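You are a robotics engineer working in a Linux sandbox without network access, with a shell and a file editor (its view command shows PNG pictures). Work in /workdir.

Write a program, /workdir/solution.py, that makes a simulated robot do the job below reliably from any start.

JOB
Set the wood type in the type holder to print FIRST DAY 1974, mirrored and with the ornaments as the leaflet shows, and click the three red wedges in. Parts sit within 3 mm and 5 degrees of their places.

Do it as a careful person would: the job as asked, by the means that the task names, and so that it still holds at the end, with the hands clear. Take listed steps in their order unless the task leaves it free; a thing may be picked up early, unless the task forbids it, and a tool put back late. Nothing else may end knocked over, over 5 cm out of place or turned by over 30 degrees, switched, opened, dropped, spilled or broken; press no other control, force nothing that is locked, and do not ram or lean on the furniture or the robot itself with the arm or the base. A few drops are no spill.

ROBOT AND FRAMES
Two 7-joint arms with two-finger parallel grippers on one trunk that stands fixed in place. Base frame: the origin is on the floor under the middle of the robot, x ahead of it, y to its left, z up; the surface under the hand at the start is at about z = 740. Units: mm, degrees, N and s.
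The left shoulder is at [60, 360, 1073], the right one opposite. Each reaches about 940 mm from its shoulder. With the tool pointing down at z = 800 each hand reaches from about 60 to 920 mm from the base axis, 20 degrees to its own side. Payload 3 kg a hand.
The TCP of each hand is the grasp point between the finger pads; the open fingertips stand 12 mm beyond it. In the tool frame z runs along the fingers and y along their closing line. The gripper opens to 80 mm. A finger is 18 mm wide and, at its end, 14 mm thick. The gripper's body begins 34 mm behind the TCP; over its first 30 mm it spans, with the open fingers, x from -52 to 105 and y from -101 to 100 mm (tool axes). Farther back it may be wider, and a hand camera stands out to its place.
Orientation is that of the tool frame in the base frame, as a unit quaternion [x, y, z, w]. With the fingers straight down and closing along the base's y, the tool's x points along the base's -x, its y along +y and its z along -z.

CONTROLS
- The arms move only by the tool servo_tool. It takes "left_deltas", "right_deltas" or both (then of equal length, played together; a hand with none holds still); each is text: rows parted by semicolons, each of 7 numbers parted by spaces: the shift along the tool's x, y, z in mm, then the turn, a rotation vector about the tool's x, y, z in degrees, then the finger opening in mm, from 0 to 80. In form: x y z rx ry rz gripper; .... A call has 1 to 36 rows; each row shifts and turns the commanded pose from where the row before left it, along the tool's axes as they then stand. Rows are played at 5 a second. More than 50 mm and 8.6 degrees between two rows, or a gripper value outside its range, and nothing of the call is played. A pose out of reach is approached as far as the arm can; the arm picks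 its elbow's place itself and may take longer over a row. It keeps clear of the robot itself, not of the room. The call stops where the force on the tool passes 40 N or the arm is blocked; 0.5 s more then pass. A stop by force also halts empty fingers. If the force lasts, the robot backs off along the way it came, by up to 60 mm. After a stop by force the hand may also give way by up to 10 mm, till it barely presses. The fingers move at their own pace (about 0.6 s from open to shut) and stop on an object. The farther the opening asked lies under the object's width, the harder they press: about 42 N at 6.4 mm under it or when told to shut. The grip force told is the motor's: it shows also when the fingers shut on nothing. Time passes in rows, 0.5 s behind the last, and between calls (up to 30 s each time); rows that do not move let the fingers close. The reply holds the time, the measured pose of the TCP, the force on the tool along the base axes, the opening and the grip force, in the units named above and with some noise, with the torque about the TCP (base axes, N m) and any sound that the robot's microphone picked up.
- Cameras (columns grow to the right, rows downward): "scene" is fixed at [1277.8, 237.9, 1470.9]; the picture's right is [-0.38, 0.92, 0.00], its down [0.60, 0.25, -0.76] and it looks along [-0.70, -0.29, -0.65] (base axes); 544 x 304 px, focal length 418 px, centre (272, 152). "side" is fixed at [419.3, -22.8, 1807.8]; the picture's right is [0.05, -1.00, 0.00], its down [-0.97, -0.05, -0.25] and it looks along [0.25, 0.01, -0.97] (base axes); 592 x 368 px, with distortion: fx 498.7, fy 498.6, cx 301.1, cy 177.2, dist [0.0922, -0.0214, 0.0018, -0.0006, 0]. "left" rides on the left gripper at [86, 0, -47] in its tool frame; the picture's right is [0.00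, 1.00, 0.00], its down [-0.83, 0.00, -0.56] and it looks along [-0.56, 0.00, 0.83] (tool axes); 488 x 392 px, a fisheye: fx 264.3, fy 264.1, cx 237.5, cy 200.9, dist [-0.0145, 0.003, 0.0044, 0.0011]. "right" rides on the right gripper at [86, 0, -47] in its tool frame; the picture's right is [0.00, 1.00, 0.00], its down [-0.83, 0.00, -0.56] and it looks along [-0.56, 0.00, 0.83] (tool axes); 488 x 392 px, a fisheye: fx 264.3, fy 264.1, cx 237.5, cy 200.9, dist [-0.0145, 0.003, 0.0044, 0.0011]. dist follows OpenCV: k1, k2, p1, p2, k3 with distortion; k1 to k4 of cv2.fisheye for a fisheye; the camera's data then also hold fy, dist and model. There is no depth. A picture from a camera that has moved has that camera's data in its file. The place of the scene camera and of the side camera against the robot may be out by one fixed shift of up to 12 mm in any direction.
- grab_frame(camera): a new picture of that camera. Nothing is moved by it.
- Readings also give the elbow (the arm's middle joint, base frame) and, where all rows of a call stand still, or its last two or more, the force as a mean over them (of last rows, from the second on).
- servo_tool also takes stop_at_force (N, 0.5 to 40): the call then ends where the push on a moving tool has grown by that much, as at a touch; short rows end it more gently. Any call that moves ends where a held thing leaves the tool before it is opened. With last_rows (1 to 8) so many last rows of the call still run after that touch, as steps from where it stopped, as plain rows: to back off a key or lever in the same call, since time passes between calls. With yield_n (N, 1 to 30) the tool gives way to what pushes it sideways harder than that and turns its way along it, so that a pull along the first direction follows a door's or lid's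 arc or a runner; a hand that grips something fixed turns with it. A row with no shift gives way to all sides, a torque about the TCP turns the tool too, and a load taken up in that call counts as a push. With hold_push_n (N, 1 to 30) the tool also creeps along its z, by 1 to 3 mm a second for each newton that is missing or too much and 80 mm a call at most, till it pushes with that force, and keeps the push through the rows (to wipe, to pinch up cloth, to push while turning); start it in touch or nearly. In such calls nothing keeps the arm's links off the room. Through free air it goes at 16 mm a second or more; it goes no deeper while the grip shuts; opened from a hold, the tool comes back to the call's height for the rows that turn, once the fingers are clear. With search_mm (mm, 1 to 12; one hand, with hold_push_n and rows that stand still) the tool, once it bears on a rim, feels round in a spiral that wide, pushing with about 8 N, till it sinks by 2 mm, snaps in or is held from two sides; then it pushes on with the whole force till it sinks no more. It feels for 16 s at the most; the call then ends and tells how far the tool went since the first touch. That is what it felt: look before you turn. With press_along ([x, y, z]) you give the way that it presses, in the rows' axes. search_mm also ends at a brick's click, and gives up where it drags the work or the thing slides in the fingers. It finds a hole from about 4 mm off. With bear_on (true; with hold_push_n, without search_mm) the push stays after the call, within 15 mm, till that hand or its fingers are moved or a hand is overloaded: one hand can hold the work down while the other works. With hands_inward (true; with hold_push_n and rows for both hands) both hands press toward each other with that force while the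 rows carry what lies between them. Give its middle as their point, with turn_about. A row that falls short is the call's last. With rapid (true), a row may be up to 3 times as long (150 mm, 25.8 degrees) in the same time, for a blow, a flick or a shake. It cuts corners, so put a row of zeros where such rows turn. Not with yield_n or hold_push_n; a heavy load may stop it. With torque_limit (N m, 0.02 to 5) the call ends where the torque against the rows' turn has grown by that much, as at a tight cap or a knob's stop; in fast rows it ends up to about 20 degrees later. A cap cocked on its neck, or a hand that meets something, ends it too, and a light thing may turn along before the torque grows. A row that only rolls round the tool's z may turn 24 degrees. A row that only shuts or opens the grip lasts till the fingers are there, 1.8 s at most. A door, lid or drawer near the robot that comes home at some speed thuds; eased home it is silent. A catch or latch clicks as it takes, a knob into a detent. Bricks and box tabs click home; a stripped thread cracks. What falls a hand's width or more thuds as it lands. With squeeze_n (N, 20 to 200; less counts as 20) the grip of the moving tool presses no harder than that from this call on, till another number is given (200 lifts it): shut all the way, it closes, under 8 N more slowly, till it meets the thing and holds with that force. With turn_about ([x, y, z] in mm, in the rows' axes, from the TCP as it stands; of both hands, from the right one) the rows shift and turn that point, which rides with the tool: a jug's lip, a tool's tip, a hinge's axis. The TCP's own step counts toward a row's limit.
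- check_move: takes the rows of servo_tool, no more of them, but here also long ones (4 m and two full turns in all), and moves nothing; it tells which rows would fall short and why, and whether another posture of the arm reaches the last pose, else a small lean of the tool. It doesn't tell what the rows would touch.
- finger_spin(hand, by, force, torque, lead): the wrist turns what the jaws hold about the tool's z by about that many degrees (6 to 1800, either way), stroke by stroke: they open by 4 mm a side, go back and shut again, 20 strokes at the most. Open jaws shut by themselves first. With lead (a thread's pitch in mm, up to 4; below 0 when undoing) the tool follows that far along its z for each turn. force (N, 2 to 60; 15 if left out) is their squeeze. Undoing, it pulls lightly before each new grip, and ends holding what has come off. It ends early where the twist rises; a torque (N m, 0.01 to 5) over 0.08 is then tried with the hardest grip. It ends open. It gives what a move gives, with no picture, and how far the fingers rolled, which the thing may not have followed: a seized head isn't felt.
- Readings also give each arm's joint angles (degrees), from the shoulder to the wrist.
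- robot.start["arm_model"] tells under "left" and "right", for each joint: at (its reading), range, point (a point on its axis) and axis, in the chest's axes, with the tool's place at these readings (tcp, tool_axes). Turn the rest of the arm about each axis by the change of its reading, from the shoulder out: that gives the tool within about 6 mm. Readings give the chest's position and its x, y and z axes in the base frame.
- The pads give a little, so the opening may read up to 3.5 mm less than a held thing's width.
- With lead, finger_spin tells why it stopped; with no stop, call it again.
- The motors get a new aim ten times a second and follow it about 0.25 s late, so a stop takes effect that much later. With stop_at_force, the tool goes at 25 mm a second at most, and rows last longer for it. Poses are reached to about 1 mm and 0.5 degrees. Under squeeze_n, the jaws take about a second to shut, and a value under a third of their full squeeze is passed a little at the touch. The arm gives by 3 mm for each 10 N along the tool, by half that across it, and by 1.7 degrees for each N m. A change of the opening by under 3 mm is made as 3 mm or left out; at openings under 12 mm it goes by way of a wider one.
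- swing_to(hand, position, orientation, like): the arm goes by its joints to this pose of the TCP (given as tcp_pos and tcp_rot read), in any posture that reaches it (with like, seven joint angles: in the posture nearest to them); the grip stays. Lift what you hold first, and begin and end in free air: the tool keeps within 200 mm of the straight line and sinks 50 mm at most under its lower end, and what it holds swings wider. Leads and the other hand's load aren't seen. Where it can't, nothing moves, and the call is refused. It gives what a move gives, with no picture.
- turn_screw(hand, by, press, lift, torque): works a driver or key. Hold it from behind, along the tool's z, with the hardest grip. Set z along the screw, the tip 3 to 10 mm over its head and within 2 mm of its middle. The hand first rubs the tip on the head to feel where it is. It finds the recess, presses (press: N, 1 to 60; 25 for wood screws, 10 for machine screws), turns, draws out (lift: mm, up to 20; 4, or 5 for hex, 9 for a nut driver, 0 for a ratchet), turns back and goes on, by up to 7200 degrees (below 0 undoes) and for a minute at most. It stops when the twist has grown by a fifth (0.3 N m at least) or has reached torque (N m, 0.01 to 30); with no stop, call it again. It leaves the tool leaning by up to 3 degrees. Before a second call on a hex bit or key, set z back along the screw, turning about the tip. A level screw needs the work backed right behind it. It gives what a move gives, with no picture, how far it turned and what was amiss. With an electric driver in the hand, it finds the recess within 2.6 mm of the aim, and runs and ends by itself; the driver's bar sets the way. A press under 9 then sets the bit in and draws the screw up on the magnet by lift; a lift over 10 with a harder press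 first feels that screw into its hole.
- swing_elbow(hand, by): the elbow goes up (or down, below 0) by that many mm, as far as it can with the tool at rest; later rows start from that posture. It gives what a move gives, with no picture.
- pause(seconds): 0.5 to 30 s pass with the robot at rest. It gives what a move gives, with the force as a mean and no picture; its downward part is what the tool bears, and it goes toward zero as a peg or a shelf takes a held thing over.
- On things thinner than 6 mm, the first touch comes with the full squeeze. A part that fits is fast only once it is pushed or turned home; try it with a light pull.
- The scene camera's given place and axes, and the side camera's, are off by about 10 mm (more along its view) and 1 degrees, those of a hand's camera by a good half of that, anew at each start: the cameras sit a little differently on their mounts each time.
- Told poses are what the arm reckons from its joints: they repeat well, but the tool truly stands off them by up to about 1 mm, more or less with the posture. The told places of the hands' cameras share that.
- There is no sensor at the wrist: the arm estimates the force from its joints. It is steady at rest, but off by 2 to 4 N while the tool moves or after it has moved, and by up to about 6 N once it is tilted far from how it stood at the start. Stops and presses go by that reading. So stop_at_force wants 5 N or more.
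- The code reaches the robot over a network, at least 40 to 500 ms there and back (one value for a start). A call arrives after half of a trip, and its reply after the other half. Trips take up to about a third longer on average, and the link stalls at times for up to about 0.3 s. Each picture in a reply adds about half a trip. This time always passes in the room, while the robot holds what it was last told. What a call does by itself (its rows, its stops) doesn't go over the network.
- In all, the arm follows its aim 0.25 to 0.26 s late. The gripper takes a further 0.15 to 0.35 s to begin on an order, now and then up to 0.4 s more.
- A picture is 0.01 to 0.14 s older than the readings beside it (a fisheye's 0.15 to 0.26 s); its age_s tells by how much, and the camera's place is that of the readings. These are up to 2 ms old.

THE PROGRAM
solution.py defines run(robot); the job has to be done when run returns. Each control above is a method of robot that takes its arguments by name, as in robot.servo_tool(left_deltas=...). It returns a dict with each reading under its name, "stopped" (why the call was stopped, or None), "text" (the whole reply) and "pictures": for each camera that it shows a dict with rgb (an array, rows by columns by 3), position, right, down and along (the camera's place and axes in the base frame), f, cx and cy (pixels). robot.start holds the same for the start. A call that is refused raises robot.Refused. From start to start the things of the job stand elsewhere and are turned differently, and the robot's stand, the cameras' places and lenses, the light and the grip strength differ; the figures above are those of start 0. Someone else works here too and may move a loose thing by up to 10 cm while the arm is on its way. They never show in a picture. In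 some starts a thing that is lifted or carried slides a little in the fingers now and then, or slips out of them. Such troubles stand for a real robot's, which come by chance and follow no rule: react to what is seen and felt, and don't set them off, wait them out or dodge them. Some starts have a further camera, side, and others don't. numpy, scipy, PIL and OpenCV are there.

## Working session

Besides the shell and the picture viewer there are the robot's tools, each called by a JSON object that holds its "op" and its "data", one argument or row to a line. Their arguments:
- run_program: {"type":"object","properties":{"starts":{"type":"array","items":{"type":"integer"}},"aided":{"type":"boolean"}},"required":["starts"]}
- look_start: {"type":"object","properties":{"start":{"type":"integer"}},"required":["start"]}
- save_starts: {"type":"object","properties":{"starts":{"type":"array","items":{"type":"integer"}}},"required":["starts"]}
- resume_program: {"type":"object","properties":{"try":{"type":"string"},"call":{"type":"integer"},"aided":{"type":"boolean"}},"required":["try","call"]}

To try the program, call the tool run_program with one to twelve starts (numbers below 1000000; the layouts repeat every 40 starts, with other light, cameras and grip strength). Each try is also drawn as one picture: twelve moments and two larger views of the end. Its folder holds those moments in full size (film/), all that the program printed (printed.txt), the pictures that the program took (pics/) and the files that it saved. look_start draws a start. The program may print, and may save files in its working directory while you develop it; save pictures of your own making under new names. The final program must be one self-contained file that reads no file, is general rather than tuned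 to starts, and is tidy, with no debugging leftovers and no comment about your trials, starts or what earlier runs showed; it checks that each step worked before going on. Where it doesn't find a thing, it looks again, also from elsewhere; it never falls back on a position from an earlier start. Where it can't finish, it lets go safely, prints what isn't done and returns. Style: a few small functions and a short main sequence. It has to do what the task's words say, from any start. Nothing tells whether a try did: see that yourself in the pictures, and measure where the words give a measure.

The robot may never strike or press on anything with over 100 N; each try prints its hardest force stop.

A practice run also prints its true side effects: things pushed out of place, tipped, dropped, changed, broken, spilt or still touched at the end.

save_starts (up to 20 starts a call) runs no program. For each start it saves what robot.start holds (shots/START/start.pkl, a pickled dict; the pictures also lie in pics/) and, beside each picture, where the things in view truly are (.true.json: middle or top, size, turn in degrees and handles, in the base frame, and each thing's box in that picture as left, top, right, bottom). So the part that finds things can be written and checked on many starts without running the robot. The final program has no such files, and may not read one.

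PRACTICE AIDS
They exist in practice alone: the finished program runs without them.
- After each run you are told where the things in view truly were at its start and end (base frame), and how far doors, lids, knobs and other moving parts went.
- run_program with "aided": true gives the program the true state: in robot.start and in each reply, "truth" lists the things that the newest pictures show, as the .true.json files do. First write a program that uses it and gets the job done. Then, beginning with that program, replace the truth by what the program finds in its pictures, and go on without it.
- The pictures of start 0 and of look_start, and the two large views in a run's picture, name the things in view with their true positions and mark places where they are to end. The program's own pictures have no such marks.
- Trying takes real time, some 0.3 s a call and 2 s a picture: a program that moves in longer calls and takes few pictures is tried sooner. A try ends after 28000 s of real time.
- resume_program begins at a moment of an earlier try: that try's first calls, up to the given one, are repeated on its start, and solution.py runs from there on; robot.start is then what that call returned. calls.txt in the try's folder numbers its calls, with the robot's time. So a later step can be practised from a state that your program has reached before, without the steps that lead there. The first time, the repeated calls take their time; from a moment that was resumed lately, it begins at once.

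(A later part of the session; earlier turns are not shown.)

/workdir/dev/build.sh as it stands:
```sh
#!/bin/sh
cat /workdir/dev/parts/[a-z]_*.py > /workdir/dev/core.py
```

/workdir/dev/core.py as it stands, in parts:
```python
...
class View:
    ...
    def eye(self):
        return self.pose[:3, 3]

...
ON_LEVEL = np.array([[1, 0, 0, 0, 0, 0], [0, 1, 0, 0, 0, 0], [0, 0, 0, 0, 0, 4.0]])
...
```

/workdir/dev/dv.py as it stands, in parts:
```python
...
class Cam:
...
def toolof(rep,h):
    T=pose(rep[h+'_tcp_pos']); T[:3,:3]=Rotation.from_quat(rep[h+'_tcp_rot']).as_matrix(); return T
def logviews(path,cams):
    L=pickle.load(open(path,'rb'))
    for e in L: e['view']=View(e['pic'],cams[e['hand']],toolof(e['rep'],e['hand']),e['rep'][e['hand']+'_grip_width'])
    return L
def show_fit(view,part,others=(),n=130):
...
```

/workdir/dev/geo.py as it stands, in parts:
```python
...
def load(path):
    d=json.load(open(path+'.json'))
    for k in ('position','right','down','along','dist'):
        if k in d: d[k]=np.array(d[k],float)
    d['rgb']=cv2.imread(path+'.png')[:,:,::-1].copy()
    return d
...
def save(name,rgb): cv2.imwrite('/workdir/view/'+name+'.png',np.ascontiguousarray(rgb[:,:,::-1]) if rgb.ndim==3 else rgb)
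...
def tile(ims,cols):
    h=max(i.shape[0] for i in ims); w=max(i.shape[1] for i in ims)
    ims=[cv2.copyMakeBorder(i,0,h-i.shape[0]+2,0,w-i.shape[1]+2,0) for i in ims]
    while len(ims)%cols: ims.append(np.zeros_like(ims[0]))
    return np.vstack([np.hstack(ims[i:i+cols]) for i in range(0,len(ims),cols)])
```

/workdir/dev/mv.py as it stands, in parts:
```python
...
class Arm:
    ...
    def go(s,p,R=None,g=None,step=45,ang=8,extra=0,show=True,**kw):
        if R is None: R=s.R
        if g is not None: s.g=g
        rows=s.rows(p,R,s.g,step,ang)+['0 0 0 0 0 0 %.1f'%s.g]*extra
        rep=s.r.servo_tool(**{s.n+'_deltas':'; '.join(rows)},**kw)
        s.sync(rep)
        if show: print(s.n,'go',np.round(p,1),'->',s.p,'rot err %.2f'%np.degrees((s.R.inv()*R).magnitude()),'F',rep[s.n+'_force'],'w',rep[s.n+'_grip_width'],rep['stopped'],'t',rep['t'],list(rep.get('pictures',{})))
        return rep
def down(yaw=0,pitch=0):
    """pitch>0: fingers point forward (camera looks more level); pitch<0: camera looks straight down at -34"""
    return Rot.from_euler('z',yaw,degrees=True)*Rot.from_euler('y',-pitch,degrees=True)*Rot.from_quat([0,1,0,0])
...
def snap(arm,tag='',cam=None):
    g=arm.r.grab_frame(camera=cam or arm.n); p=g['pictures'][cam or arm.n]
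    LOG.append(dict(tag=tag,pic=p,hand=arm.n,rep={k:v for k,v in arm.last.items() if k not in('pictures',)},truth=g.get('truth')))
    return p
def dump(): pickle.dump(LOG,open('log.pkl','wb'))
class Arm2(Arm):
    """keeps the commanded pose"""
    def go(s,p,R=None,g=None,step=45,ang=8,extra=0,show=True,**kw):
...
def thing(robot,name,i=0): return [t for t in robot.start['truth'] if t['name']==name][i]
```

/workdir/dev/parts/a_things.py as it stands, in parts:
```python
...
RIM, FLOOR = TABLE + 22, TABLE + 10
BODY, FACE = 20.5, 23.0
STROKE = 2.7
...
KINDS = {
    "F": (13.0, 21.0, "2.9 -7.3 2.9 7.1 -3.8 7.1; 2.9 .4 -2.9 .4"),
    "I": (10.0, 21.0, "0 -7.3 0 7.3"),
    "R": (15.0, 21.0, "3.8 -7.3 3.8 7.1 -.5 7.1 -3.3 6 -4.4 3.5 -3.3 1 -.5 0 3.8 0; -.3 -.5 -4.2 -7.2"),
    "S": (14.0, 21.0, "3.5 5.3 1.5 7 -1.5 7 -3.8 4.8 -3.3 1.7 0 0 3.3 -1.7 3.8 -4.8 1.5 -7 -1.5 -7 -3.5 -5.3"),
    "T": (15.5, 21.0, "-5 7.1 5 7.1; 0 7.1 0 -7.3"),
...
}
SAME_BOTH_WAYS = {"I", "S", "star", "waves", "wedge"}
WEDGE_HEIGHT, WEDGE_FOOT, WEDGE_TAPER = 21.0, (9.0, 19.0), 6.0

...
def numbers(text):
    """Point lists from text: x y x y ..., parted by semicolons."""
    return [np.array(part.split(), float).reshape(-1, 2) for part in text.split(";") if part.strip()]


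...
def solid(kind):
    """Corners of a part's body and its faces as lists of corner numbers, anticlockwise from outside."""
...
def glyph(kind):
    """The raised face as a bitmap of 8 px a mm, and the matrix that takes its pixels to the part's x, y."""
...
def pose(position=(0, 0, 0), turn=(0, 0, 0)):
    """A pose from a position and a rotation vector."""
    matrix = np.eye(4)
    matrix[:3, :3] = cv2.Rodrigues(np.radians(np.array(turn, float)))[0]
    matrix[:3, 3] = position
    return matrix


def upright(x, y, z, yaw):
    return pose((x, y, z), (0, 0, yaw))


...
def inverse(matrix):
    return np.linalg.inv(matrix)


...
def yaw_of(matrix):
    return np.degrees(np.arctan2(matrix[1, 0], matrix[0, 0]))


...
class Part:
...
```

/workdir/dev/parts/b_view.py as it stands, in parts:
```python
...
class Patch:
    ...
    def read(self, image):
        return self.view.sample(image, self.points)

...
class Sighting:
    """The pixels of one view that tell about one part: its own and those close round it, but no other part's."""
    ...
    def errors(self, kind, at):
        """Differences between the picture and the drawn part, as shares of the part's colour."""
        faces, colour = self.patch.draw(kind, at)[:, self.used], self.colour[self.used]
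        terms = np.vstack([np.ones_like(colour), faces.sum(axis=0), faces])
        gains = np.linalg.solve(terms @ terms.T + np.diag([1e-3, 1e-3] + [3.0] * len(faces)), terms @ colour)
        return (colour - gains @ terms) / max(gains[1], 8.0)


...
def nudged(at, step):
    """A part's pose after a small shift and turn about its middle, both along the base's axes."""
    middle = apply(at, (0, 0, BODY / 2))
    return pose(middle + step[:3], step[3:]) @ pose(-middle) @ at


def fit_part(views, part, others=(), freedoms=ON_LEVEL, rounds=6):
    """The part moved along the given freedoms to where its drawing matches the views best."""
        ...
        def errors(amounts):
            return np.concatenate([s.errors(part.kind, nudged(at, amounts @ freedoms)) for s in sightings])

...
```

View /workdir/view/a.png

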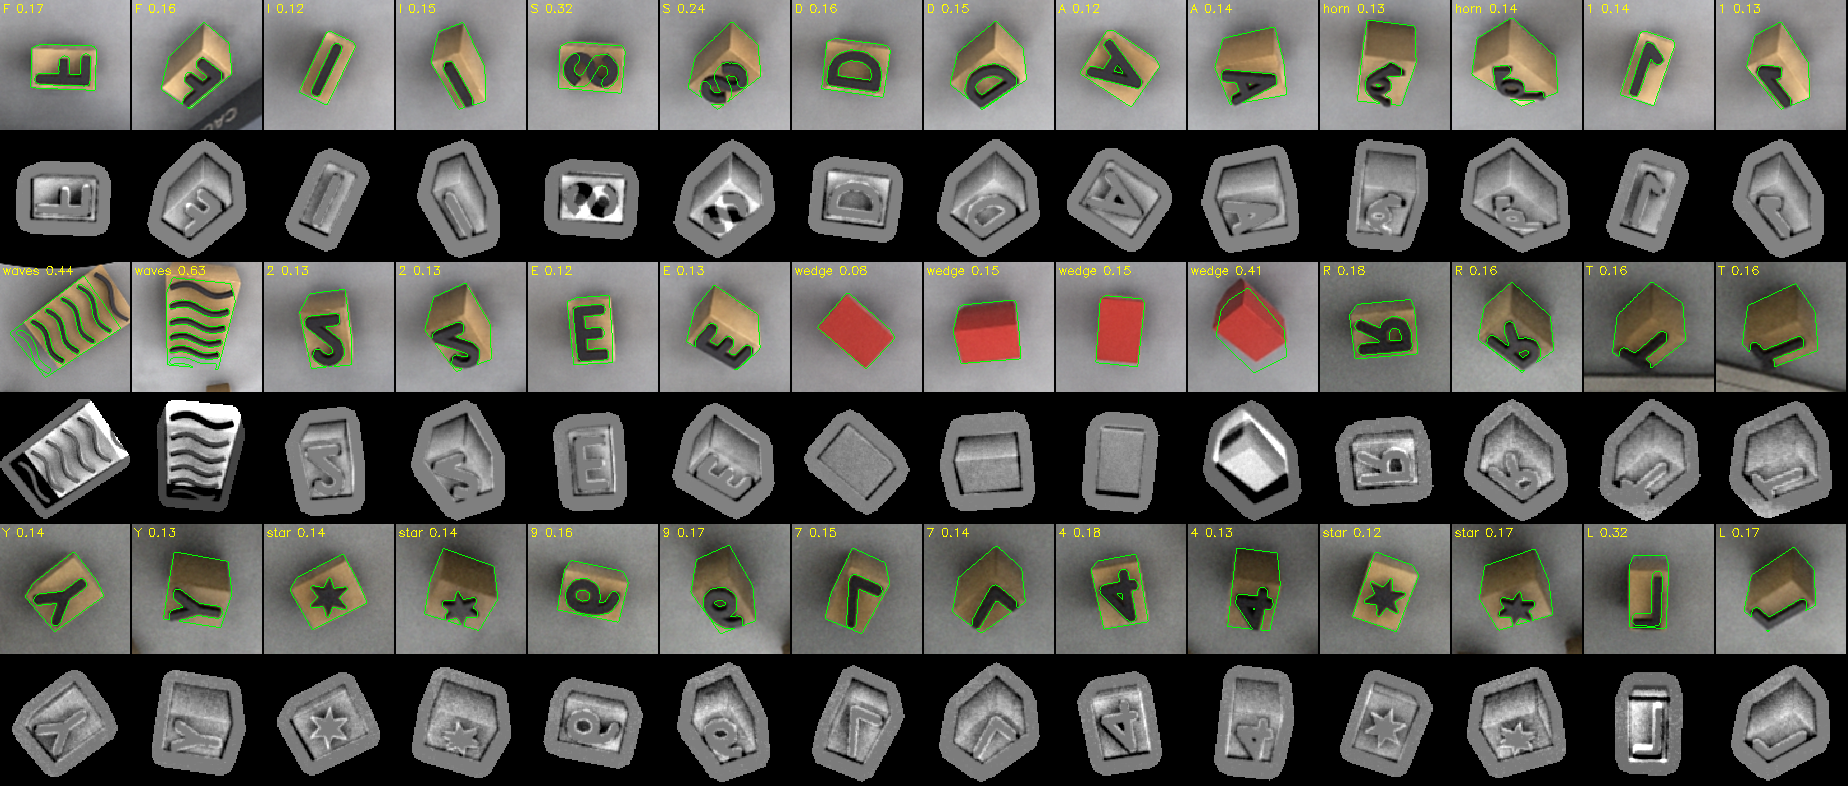

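```bash
cd /workdir/dev; sed -i 's|"S": (14.0, 21.0, ".*"),|"S": (14.0, 21.0, "-3.5 5.3 -1.5 7 1.5 7 3.8 4.8 3.3 1.7 0 0 -3.3 -1.7 -3.8 -4.8 -1.5 -7 1.5 -7 3.5 -5.3"),|' parts/a_things.py; ./build.sh
cat > t10.py <<'E'
from dv import *
M=pickle.load(open('cal0.pkl','rb'))[0]; cams={h:Cam(M[h]) for h in M}
L=logviews('/workdir/runs/007_start0/log.pkl',cams); F=pickle.load(open('fits0.pkl','rb'))
fix=dict(wave=(720,-292,32),wedge2=(433,-307,83),L=(665,268.5,87),wedge=(561.5,-176.5,-43))
def clear(): C.solid.cache_clear(); C.glyph.cache_clear()
def refit():
    for i,e in enumerate(L): F[i]=fit_part([e['view']],F[i],rounds=3)
for i,e in enumerate(L):
    if e['tag'] in fix:
        x,y,a=fix[e['tag']]; F[i]=fit_part([e['view']],Part(F[i].kind,upright(x,y,740,a)),rounds=9); print(e['tag'],F[i].pose[:2,3],yaw_of(F[i].pose),F[i].misfit)
refit()
def gn(idx,x0,setx,step,prior,iters=2):
    x=np.array(x0,float)
    for it in range(iters):
        setx(x); clear(); S=[Sighting(L[i]['view'],F[i]) for i in idx]
        err=lambda:[s.errors(F[i].kind,F[i].pose) for s,i in zip(S,idx)]
        r=err(); J=[]
        for d in np.eye(len(x))*step:
            setx(x+d); clear(); a=err(); setx(x-d); clear(); b=err(); J.append([(p-q)/(2*step) for p,q in zip(a,b)])
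        setx(x); clear(); H=np.eye(len(x))*prior; g=(x-x0)*prior; keep=[]
        for k,(s,i) in enumerate(zip(S,idx)):
            Jp=np.array([s.errors(F[i].kind,nudged(F[i].pose,d*.25))-s.errors(F[i].kind,nudged(F[i].pose,-d*.25)) for d in ON_LEVEL])/.5
            Jx=np.array([j[k] for j in J]); P=np.linalg.inv(Jp@Jp.T); Jr=Jx-(Jx@Jp.T)@P@Jp
            H+=Jr@Jr.T; g+=Jr@r[k]; keep.append((Jp,Jx,P))
        dx=-np.linalg.solve(H,g); x+=dx
        for (Jp,Jx,P),i,rr in zip(keep,idx,r): F[i].pose=nudged(F[i].pose,(-P@Jp@(rr+dx@Jx))@ON_LEVEL)
    setx(x); clear(); return x
def setg(x): C.BODY,C.FACE,C.STROKE=x
def setw(x): C.WEDGE_HEIGHT,C.WEDGE_TAPER=x[0],x[1]; C.WEDGE_FOOT=tuple(x[2:4]); KINDS['wedge']=(x[4],x[5],'')
for rnd in range(2):
    print('global',gn([i for i in range(len(F)) if F[i].kind not in('wedge','waves') and F[i].misfit<.25],[C.BODY,C.FACE,C.STROKE],setg,.25,1))
    print('wedge',gn([i for i in range(len(F)) if F[i].kind=='wedge' and F[i].misfit<.25],[C.WEDGE_HEIGHT,C.WEDGE_TAPER,*C.WEDGE_FOOT,*KINDS['wedge'][:2]],setw,.25,.3,4))
    for k in KINDS:
        if k=='wedge': continue
        idx=[i for i in range(len(F)) if F[i].kind==k and F[i].misfit<.3]
        st=numbers(KINDS[k][2]); allp=np.vstack(st) if st else np.zeros((0,2))
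        if rnd==0: KINDS[k]=KINDS[k]; globals().setdefault('U',{})[k]=np.unique(allp,axis=0,return_inverse=True)[1].ravel()
        inv=U[k]; n=inv.max()+1 if len(inv) else 0; up=np.array([allp[inv==j][0] for j in range(n)]).reshape(-1,2)
        def setk(x):
            p=x[2:].reshape(-1,2)[inv] if n else []; out=[];j=0
            for s in st: out.append(' '.join('%.2f'%v for v in p[j:j+len(s)].ravel())); j+=len(s)
            KINDS[k]=(x[0],x[1],'; '.join(out))
        x=gn(idx,np.r_[KINDS[k][:2],up.ravel()],setk,.25,4)
        if rnd: print(k,x[:2],' '.join('%g'%round(float(v),1) if ';' not in v else '%g;'%round(float(v[:-1]),1) for v in KINDS[k][2].split()))
    refit()
print([ (f.kind,round(f.misfit,2)) for f in F[::4]])
save('a',tile([show_fit(L[i]['view'],F[i]) for i in range(0,len(F),2)],14)); pickle.dump(F,open('fits1.pkl','wb'))
E
time python3 t10.py
```

```text
wave [ 714.73 -296.71] 26.169924355312187 0.26295421592398477
wave [ 718.74 -295.34] 32.683209813989116 0.7392748218717072
wave [ 716.77 -297.03] 31.90588256612534 0.5805773529728048
wave [ 713.13 -287.19] 35.087869358893705 0.6544706591078876
wedge [ 561.48 -176.58] -42.844977453896725 0.08544068325403031
wedge [ 561.9  -176.49] -42.894500964471305 0.08673034101359647
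wedge [ 561.29 -175.94] -43.41515624696011 0.14801386534368197
wedge [ 561.54 -176.7 ] -43.967952638489976 0.12220208038071642
wedge2 [ 431.57 -307.33] 82.40209407709727 0.09390873909738691
wedge2 [ 430.87 -306.59] 82.95854448751486 0.13656925483829738
wedge2 [ 430.83 -306.81] 81.63959199637205 0.13575598717423965
wedge2 [ 431.25 -306.8 ] 82.62995053853044 0.09704421819972975
L [664.59 268.57] 88.55993270923067 0.17350902154065984
L [665.14 268.45] 88.12538849857127 0.15392894946438565
L [664.56 268.62] 90.08634457682261 0.17229330593964937
L [665.5  268.98] 88.92730007186762 0.1441915820322683
global [19.22 22.1   2.87]
wedge [20.52  7.48  7.32 18.41 13.83 20.42]
global [19.19 21.9   2.82]
wedge [20.42  8.57  7.89 18.73 13.85 20.38]
F [12.74 20.59] 3.1 -7.4 2.9 7.2 -3.7 7; 2.8 0.2 -2.5 0
I [ 9.85 20.43] 0.1 -7.4 0.2 7.4
R [14.56 20.46] 3.9 -7.3 3.6 7 -0.9 6.9 -2.9 6 -4 3.4 -3.2 0.6 -0.6 -0.4 3.7 -0.5; -0.3 -1.1 -4.2 -7.3
S [14.09 20.61] -3.9 4.8 -1.5 6.9 1.6 6.6 3.4 4.8 3 1.5 0.2 0.2 -3.4 -1.3 -4 -4.8 -1.6 -7.1 1.6 -6.9 3.4 -5.1
T [15.32 20.16] -5.4 7.5 5.1 7.7; -0.1 7.1 -0.1 -7.1
D [15.79 20.6 ] 4.4 -7.4 4.4 7.3 0 6.9 -2.5 5.7 -4.5 2.3 -4.5 -2 -2.6 -6 0.2 -7.3 4.4 -7.4
A [16.99 20.61] -5.5 -7.5 -0.1 7.4 5.5 -7.5; -3.4 -2.7 3.5 -3.1
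Y [16.32 20.27] -4.9 7.3 0 -0.2 4.9 7.4; 0 -0.2 -0.2 -7.2
1 [11.44 20.48] -1.8 -7.3 -1.7 7.6 2.2 4.5
9 [13.82 20.52] -4.2 3.1 -2.8 5.9 -0.1 7.4 2.8 6.1 3.9 3.2 2.9 0.2 0.1 -1.5 -2.7 0.4 -4.2 3.1 -3.6 -2 -1.6 -5.8 1.9 -7.2
7 [14.09 20.28] 4.1 7.5 -4.3 6.9 1.4 -7.2
4 [15.82 20.68] -2.2 -7.1 -2.1 7.4 5 -3 -4.7 -3
star [16.13 20.49] 0.1 6.5 1.5 2.6 5.9 3.3 3.1 0.1 5.9 -3.4 1.5 -2.7 0.1 -6.8 -1.5 -2.5 -5.9 -3.6 -2.9 0 -5.8 3.2 -1.3 2.3
horn [33.11 20.78] -12.4 1.1 -8 -3.1 -3.9 -5.6 -0.1 -7 3.8 -5.3 7.9 -2.6 13.5 3.6; -13.3 0.6 -10.9 4.8 -10.3 0; -0.1 -7 -4.4 -4.8 -3.9 -0.4 0.1 1.5 3.9 -0.5 4.3 -4.8 -0.1 -7
waves [32.17 51.29] 
E [13.34 20.52] -3.4 -7.3 3.5 -7.3 3.3 7.2 -3.6 7.3; 2.9 0 -2.3 -0
L [12.44 20.37] 3.2 7.3 2.9 -7.3 -3.5 -7.3
2 [14.64 20.36] 4 4.4 1.4 7 -1.5 6.9 -3.7 4.5 -3.2 1.7 4.2 -7.2 -4.2 -7.2
[('F', 0.13), ('I', 0.08), ('S', 0.14), ('D', 0.12), ('A', 0.09), ('horn', 0.1), ('1', 0.09), ('waves', 0.26), ('2', 0.09), ('E', 0.08), ('wedge', 0.03), ('wedge', 0.04), ('R', 0.14), ('T', 0.12), ('Y', 0.11), ('star', 0.09), ('9', 0.13), ('7', 0.12), ('4', 0.12), ('star', 0.09), ('L', 0.13)]
real	0m56.595s
user	0m56.272s
sys	0m0.480s
```

View /workdir/view/a.png

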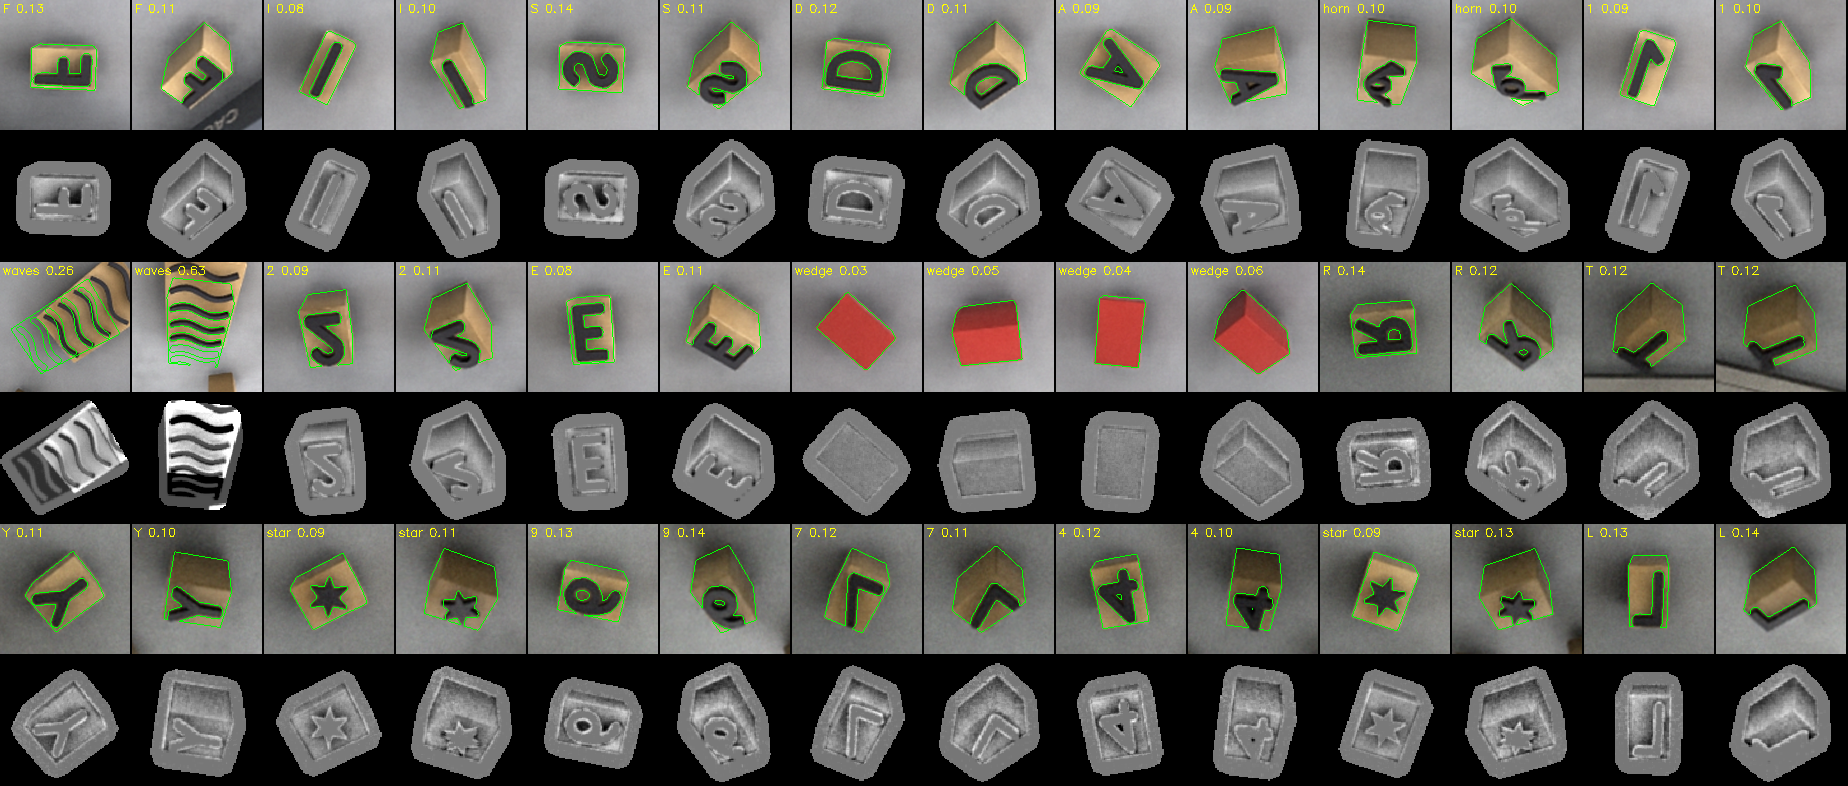

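```bash
cd /workdir/dev; python3 - <<'E'
import re
s=open('parts/a_things.py').read()
a=s.index('BODY, FACE'); b=s.index('SAME_BOTH_WAYS')
s=s[:a]+'''BODY, FACE = 20.0, 22.8
STROKE = 2.8

# Width along the row, depth across it and the strokes of the face, mirrored as they are cut.
KINDS = {
    "F": (13.0, 20.8, "3 -7.4 3 7.2 -3.6 7.2; 3 .2 -2.4 .2"),
    "I": (10.0, 20.8, "0 -7.4 0 7.4"),
    "R": (14.9, 20.8, "3.8 -7.3 3.8 7.1 -.9 7.1 -2.9 6 -4 3.4 -3.2 .6 -.6 -.4 3.8 -.4; -.3 -1 -4.2 -7.3"),
    "S": (14.4, 20.8, "-3.6 5 -1.5 7 1.6 6.9 3.7 4.8 3.2 1.4 -3.2 -1.4 -3.7 -4.8 -1.6 -6.9 1.5 -7 3.6 -5"),
    "T": (15.6, 20.8, "-5.2 7.3 5.2 7.3; 0 7.3 0 -7.3"),
    "D": (16.0, 20.8, "4.4 -7.3 4.4 7.3 0 7.1 -2.6 5.8 -4.5 2.2 -4.5 -2.2 -2.6 -5.8 0 -7.1 4.4 -7.3"),
    "A": (17.2, 20.8, "-5.5 -7.5 0 7.4 5.5 -7.5; -3.5 -2.9 3.5 -2.9"),
    "Y": (16.4, 20.8, "-4.9 7.3 0 -.2 4.9 7.3; 0 -.2 0 -7.3"),
    "1": (11.6, 20.8, "-1.7 -7.3 -1.7 7.5 2.2 4.5"),
    "9": (14.0, 20.8, "-4.1 3.1 -2.8 6 0 7.3 2.8 6 4 3.1 2.8 .2 0 -1.4 -2.8 .2 -4.1 3.1 -3.6 -2 -1.6 -5.8 1.9 -7.2"),
    "7": (14.2, 20.8, "4.1 7.2 -4.3 7.2 1.4 -7.2"),
    "4": (16.0, 20.8, "-2.2 -7.2 -2.2 7.4 5 -3 -4.7 -3"),
    "star": (16.3, 20.8, "0 6.7 1.5 2.6 5.9 3.4 3 0 5.9 -3.4 1.5 -2.6 0 -6.7 -1.5 -2.6 -5.9 -3.4 -3 0 -5.9 3.4 -1.5 2.6"),
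    "horn": (33.0, 20.8, "-12.4 1 -8 -3.1 -4 -5.6 0 -6.9 4 -5.4 8 -2.5 13.2 3.6; -13.3 .6 -10.9 4.8 -10.3 0;"
                         "0 -6.9 -4.3 -4.8 -4 -.5 0 1.5 4 -.5 4.3 -4.8 0 -6.9"),
    "waves": (33.0, 50.5, ""),
    "wedge": (14.0, 20.6, ""),
    "E": (13.5, 20.8, "-3.5 -7.3 3.3 -7.3 3.3 7.3 -3.5 7.3; 3.3 0 -2.3 0"),
    "L": (12.6, 20.8, "3 7.3 3 -7.3 -3.5 -7.3"),
    "2": (14.7, 20.8, "4 4.4 1.4 7 -1.5 6.9 -3.7 4.5 -3.2 1.7 4.2 -7.2 -4.2 -7.2"),
}
'''+s[b:]
s=s.replace('WEDGE_HEIGHT, WEDGE_FOOT, WEDGE_TAPER = 21.0, (9.0, 19.0), 6.0','WEDGE_HEIGHT, WEDGE_FOOT, WEDGE_TAPER = 20.7, (8.0, 18.8), 8.3')
open('parts/a_things.py','w').write(s)
E
./build.sh; python3 - <<'E'
import sys; sys.path.insert(0,'/workdir/dev')
from dv import *
out=[]
for s in range(40):
    d=pickle.load(open(f'/workdir/shots/{s}/start.pkl','rb'))
    for h in ('left','right'):
        p=d['pictures'][h]; T=pose(p['position']); T[:3,:3]=np.array([p['right'],p['down'],p['along']]).T
        m=inverse(toolof(d,h))@T; out.append(np.r_[m[:3,3],m[:3,2],p['f'],p['cx'],p['cy'],p['dist']])
out=np.array(out); np.set_printoptions(precision=3); print(out.min(0)); print(out.max(0))
E
cd ..; cat > solution.py <<'E'
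import sys; sys.path.insert(0,'/workdir/dev')
from mv import *
def run(robot):
    R=Arm2(robot,'right'); L=Arm2(robot,'left')
    h=np.array(thing(robot,'type holder')['centre'],float)
    L.go([450,380,1000],down(0,25),show=False,extra=1); snap(L,'leaflet')
    R.go([450,-100,1000],down(0,25),show=False,extra=1); snap(R,'leaflet')
    for A,B,sg,ys in ((R,L,1,(60,-140,-330)),(L,R,-1,(80,260,450))):
        B.go([400,450*sg,1000],down(),show=False)
        sh=np.array([60,-360*sg,0]); al=np.degrees(np.arctan2(h[1]-sh[1],h[0]-sh[0]))
        for yaw,z in ((0,900),(-70,870),(70,870)):
            q=down(al+yaw); p=np.array([h[0],h[1],z]); d=np.hypot(*(p-sh)[:2])
            if d>760: p[:2]=sh[:2]+(p-sh)[:2]*760/d
            A.go(p,q,show=False,extra=1); snap(A,'holder')
        for i,y in enumerate(ys):
            for x in (480,620,760)[::1-2*(i%2)]:
                p=np.array([x,y,910.]); d=np.hypot(*(p-sh)[:2])
                if d>780: p[:2]=sh[:2]+(p-sh)[:2]*780/d
                A.go(p,down(),show=False,extra=1); snap(A,'survey')
    dump()
E
```

```text
[ 84.499  -1.395 -48.1    -0.565  -0.003   0.826 264.3   237.5   200.9    -0.015   0.003   0.004   0.001]
[ 87.2     1.3   -47.1    -0.559   0.002   0.829 264.3   237.5   200.9    -0.015   0.003   0.004   0.001]
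```

{"op": "run_program", "data": {
  "starts": [5,12,16,32,33],
  "aided": true
}}

```text
start 5: the program ran to its end; ended at 72 s after 54 calls; force stops 0; side effects: none; picture: runs/008_start5/film.png
truly, at the start (base frame, mm): type holder middle [814.0, 224.0, 751.0], turned -122.0 degrees; letter f type middle [695.0, 262.0, 752.0], turned -23.0 degrees; letter i type middle [682.0, 162.0, 752.0], turned -48.0 degrees; letter r type middle [733.0, 544.0, 752.0], turned 161.0 degrees; letter s type middle [571.0, 40.0, 752.0], turned 139.0 degrees; letter t type middle [624.0, 272.0, 752.0], turned 160.0 degrees; letter d type middle [747.0, -50.0, 752.0], turned -72.0 degrees; letter a type middle [725.0, 29.0, 752.0], turned 147.0 degrees; letter y type middle [830.0, 435.0, 752.0], turned -23.0 degrees; post horn type middle [557.0, -90.0, 752.0], turned 160.0 degrees; star type middle [765.0, 409.0, 752.0], turned -120.0 degrees; figure one type middle [831.0, 55.0, 752.0], turned -44.0 degrees; figure nine type middle [898.0, 517.0, 752.0], turned -50.0 degrees; figure seven type middle [892.0, 414.0, 752.0], turned -31.0 degrees; figure four type middle [663.0, 361.0, 752.0], turned 68.0 degrees; star type middle [720.0, 388.0, 752.0], turned 47.0 degrees
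truly, at the end (base frame, mm): type holder middle [814.0, 224.0, 751.0], turned -122.0 degrees; letter f type middle [695.0, 262.0, 752.0], turned -23.0 degrees; letter i type middle [682.0, 162.0, 752.0], turned -48.0 degrees; letter r type middle [733.0, 544.0, 752.0], turned 161.0 degrees; letter s type middle [571.0, 40.0, 752.0], turned 139.0 degrees; letter t type middle [624.0, 272.0, 752.0], turned 160.0 degrees; letter d type middle [747.0, -50.0, 752.0], turned -72.0 degrees; letter a type middle [725.0, 29.0, 752.0], turned 147.0 degrees; letter y type middle [830.0, 435.0, 752.0], turned -23.0 degrees; post horn type middle [557.0, -90.0, 752.0], turned 160.0 degrees; star type middle [765.0, 409.0, 752.0], turned -120.0 degrees; figure one type middle [831.0, 55.0, 752.0], turned -44.0 degrees; figure nine type middle [898.0, 517.0, 752.0], turned -50.0 degrees; figure seven type middle [892.0, 414.0, 752.0], turned -31.0 degrees; figure four type middle [663.0, 361.0, 752.0], turned 68.0 degrees; star type middle [720.0, 388.0, 752.0], turned 47.0 degrees

start 12: the program ran to its end; ended at 68 s after 54 calls; force stops 0; side effects: none; picture: runs/008_start12/film.png
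truly, at the start (base frame, mm): type holder middle [659.0, 68.0, 751.0], turned 88.0 degrees; letter f type middle [610.0, -105.0, 752.0], turned -139.0 degrees; letter i type middle [775.0, 149.0, 752.0], turned 0.0 degrees; letter r type middle [488.0, 292.0, 752.0], turned 10.0 degrees; letter s type middle [778.0, -103.0, 752.0], turned -160.0 degrees; letter t type middle [497.0, 68.0, 752.0], turned 85.0 degrees; letter d type middle [628.0, -187.0, 752.0], turned -24.0 degrees; letter a type middle [750.0, -6.0, 752.0], turned 146.0 degrees; letter y type middle [756.0, 54.0, 752.0], turned -122.0 degrees; post horn type middle [765.0, -341.0, 752.0], turned -84.0 degrees; star type middle [689.0, 371.0, 752.0], turned -121.0 degrees; figure one type middle [723.0, -224.0, 752.0], turned -73.0 degrees; figure nine type middle [845.0, 295.0, 752.0], turned 60.0 degrees; figure seven type middle [669.0, 238.0, 752.0], turned 5.0 degrees; figure four type middle [423.0, 215.0, 752.0], turned 117.0 degrees; star type middle [569.0, 198.0, 752.0], turned 27.0 degrees
truly, at the end (base frame, mm): type holder middle [659.0, 68.0, 751.0], turned 88.0 degrees; letter f type middle [610.0, -105.0, 752.0], turned -139.0 degrees; letter i type middle [775.0, 149.0, 752.0], turned 0.0 degrees; letter r type middle [488.0, 292.0, 752.0], turned 10.0 degrees; letter s type middle [778.0, -103.0, 752.0], turned -160.0 degrees; letter t type middle [497.0, 68.0, 752.0], turned 85.0 degrees; letter d type middle [628.0, -187.0, 752.0], turned -24.0 degrees; letter a type middle [750.0, -6.0, 752.0], turned 146.0 degrees; letter y type middle [756.0, 54.0, 752.0], turned -122.0 degrees; post horn type middle [765.0, -341.0, 752.0], turned -84.0 degrees; star type middle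 [689.0, 371.0, 752.0], turned -121.0 degrees; figure one type middle [723.0, -224.0, 752.0], turned -73.0 degrees; figure nine type middle [845.0, 295.0, 752.0], turned 60.0 degrees; figure seven type middle [669.0, 238.0, 752.0], turned 5.0 degrees; figure four type middle [423.0, 215.0, 752.0], turned 117.0 degrees; star type middle [569.0, 198.0, 752.0], turned 27.0 degrees

start 16: the program ran to its end; ended at 63 s after 54 calls; force stops 0; side effects: none; picture: runs/008_start16/film.png
truly, at the start (base frame, mm): type holder middle [675.0, 90.0, 751.0], turned -90.0 degrees; letter f type middle [919.0, -168.0, 752.0], turned 40.0 degrees; letter i type middle [625.0, 240.0, 752.0], turned 98.0 degrees; letter r type middle [594.0, 422.0, 752.0], turned -140.0 degrees; letter s type middle [787.0, -83.0, 752.0], turned 90.0 degrees; letter t type middle [513.0, 24.0, 752.0], turned -80.0 degrees; letter d type middle [663.0, -300.0, 752.0], turned -158.0 degrees; letter a type middle [783.0, 121.0, 752.0], turned -66.0 degrees; letter y type middle [561.0, 177.0, 752.0], turned -17.0 degrees; post horn type middle [657.0, 302.0, 752.0], turned 75.0 degrees; star type middle [547.0, 388.0, 752.0], turned -119.0 degrees; figure one type middle [695.0, 225.0, 752.0], turned 100.0 degrees; figure nine type middle [549.0, 334.0, 752.0], turned 47.0 degrees; figure seven type middle [524.0, 108.0, 752.0], turned 142.0 degrees; figure four type middle [511.0, 153.0, 752.0], turned -144.0 degrees; star type middle [737.0, 267.0, 752.0], turned -70.0 degrees
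truly, at the end (base frame, mm): type holder middle [675.0, 90.0, 751.0], turned -90.0 degrees; letter f type middle [919.0, -168.0, 752.0], turned 40.0 degrees; letter i type middle [625.0, 240.0, 752.0], turned 98.0 degrees; letter r type middle [594.0, 422.0, 752.0], turned -140.0 degrees; letter s type middle [787.0, -83.0, 752.0], turned 90.0 degrees; letter t type middle [513.0, 24.0, 752.0], turned -80.0 degrees; letter d type middle [663.0, -300.0, 752.0], turned -158.0 degrees; letter a type middle [783.0, 121.0, 752.0], turned -66.0 degrees; letter y type middle [561.0, 177.0, 752.0], turned -17.0 degrees; post horn type middle [657.0, 302.0, 752.0], turned 75.0 degrees; star type middle [547.0, 388.0, 752.0], turned -119.0 degrees; figure one type middle [695.0, 225.0, 752.0], turned 100.0 degrees; figure nine type middle [549.0, 334.0, 752.0], turned 47.0 degrees; figure seven type middle [524.0, 108.0, 752.0], turned 142.0 degrees; figure four type middle [511.0, 153.0, 752.0], turned -144.0 degrees; star type middle [737.0, 267.0, 752.0], turned -70.0 degrees

start 32: the program ran to its end; ended at 68 s after 54 calls; force stops 0; side effects: none; picture: runs/008_start32/film.png
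truly, at the start (base frame, mm): type holder middle [675.0, 190.0, 751.0], turned -90.0 degrees; letter f type middle [558.0, -41.0, 752.0], turned 51.0 degrees; letter i type middle [820.0, 540.0, 752.0], turned 150.0 degrees; letter r type middle [895.0, 440.0, 752.0], turned -132.0 degrees; letter s type middle [774.0, 119.0, 752.0], turned -109.0 degrees; letter t type middle [559.0, 176.0, 752.0], turned 122.0 degrees; letter d type middle [762.0, 81.0, 752.0], turned -24.0 degrees; letter a type middle [722.0, 5.0, 752.0], turned 129.0 degrees; letter y type middle [534.0, 232.0, 752.0], turned -170.0 degrees; post horn type middle [612.0, -58.0, 752.0], turned -102.0 degrees; star type middle [729.0, 375.0, 752.0], turned -71.0 degrees; figure one type middle [709.0, -65.0, 752.0], turned -153.0 degrees; figure nine type middle [562.0, 541.0, 752.0], turned 17.0 degrees; figure seven type middle [685.0, 417.0, 752.0], turned 153.0 degrees; figure four type middle [455.0, 375.0, 752.0], turned -74.0 degrees; star type middle [655.0, 365.0, 752.0], turned -72.0 degrees
truly, at the end (base frame, mm): type holder middle [675.0, 190.0, 751.0], turned -90.0 degrees; letter f type middle [558.0, -41.0, 752.0], turned 51.0 degrees; letter i type middle [820.0, 540.0, 752.0], turned 150.0 degrees; letter r type middle [895.0, 440.0, 752.0], turned -132.0 degrees; letter s type middle [774.0, 119.0, 752.0], turned -109.0 degrees; letter t type middle [559.0, 176.0, 752.0], turned 122.0 degrees; letter d type middle [762.0, 81.0, 752.0], turned -24.0 degrees; letter a type middle [722.0, 5.0, 752.0], turned 129.0 degrees; letter y type middle [534.0, 232.0, 752.0], turned -170.0 degrees; post horn type middle [612.0, -58.0, 752.0], turned -102.0 degrees; star type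 middle [729.0, 375.0, 752.0], turned -71.0 degrees; figure one type middle [709.0, -65.0, 752.0], turned -153.0 degrees; figure nine type middle [562.0, 541.0, 752.0], turned 17.0 degrees; figure seven type middle [685.0, 417.0, 752.0], turned 153.0 degrees; figure four type middle [455.0, 375.0, 752.0], turned -74.0 degrees; star type middle [655.0, 365.0, 752.0], turned -72.0 degrees

start 33: the program ran to its end; ended at 72 s after 54 calls; force stops 0; side effects: none; picture: runs/008_start33/film.png
truly, at the start (base frame, mm): type holder middle [549.0, 123.0, 751.0], turned 11.0 degrees; letter f type middle [730.0, 46.0, 752.0], turned 29.0 degrees; letter i type middle [646.0, -31.0, 752.0], turned 79.0 degrees; letter r type middle [774.0, 266.0, 752.0], turned 8.0 degrees; letter s type middle [786.0, -188.0, 752.0], turned -72.0 degrees; letter t type middle [751.0, 351.0, 752.0], turned 151.0 degrees; letter d type middle [742.0, 202.0, 752.0], turned 120.0 degrees; letter a type middle [885.0, -112.0, 752.0], turned 148.0 degrees; letter y type middle [827.0, 216.0, 752.0], turned -163.0 degrees; post horn type middle [781.0, 2.0, 752.0], turned 59.0 degrees; star type middle [725.0, 312.0, 752.0], turned -81.0 degrees; figure one type middle [720.0, -153.0, 752.0], turned -43.0 degrees; figure nine type middle [889.0, 442.0, 752.0], turned 93.0 degrees; figure seven type middle [685.0, 301.0, 752.0], turned 15.0 degrees; figure four type middle [526.0, 410.0, 752.0], turned 19.0 degrees; star type middle [769.0, 150.0, 752.0], turned 152.0 degrees
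truly, at the end (base frame, mm): type holder middle [549.0, 123.0, 751.0], turned 11.0 degrees; letter f type middle [730.0, 46.0, 752.0], turned 29.0 degrees; letter i type middle [646.0, -31.0, 752.0], turned 79.0 degrees; letter r type middle [774.0, 266.0, 752.0], turned 8.0 degrees; letter s type middle [786.0, -188.0, 752.0], turned -72.0 degrees; letter t type middle [751.0, 351.0, 752.0], turned 151.0 degrees; letter d type middle [742.0, 202.0, 752.0], turned 120.0 degrees; letter a type middle [885.0, -112.0, 752.0], turned 148.0 degrees; letter y type middle [827.0, 216.0, 752.0], turned -163.0 degrees; post horn type middle [781.0, 2.0, 752.0], turned 59.0 degrees; star type middle [725.0, 312.0, 752.0], turned -81.0 degrees; figure one type middle [720.0, -153.0, 752.0], turned -43.0 degrees; figure nine type middle [889.0, 442.0, 752.0], turned 93.0 degrees; figure seven type middle [685.0, 301.0, 752.0], turned 15.0 degrees; figure four type middle [526.0, 410.0, 752.0], turned 19.0 degrees; star type middle [769.0, 150.0, 752.0], turned 152.0 degrees
```

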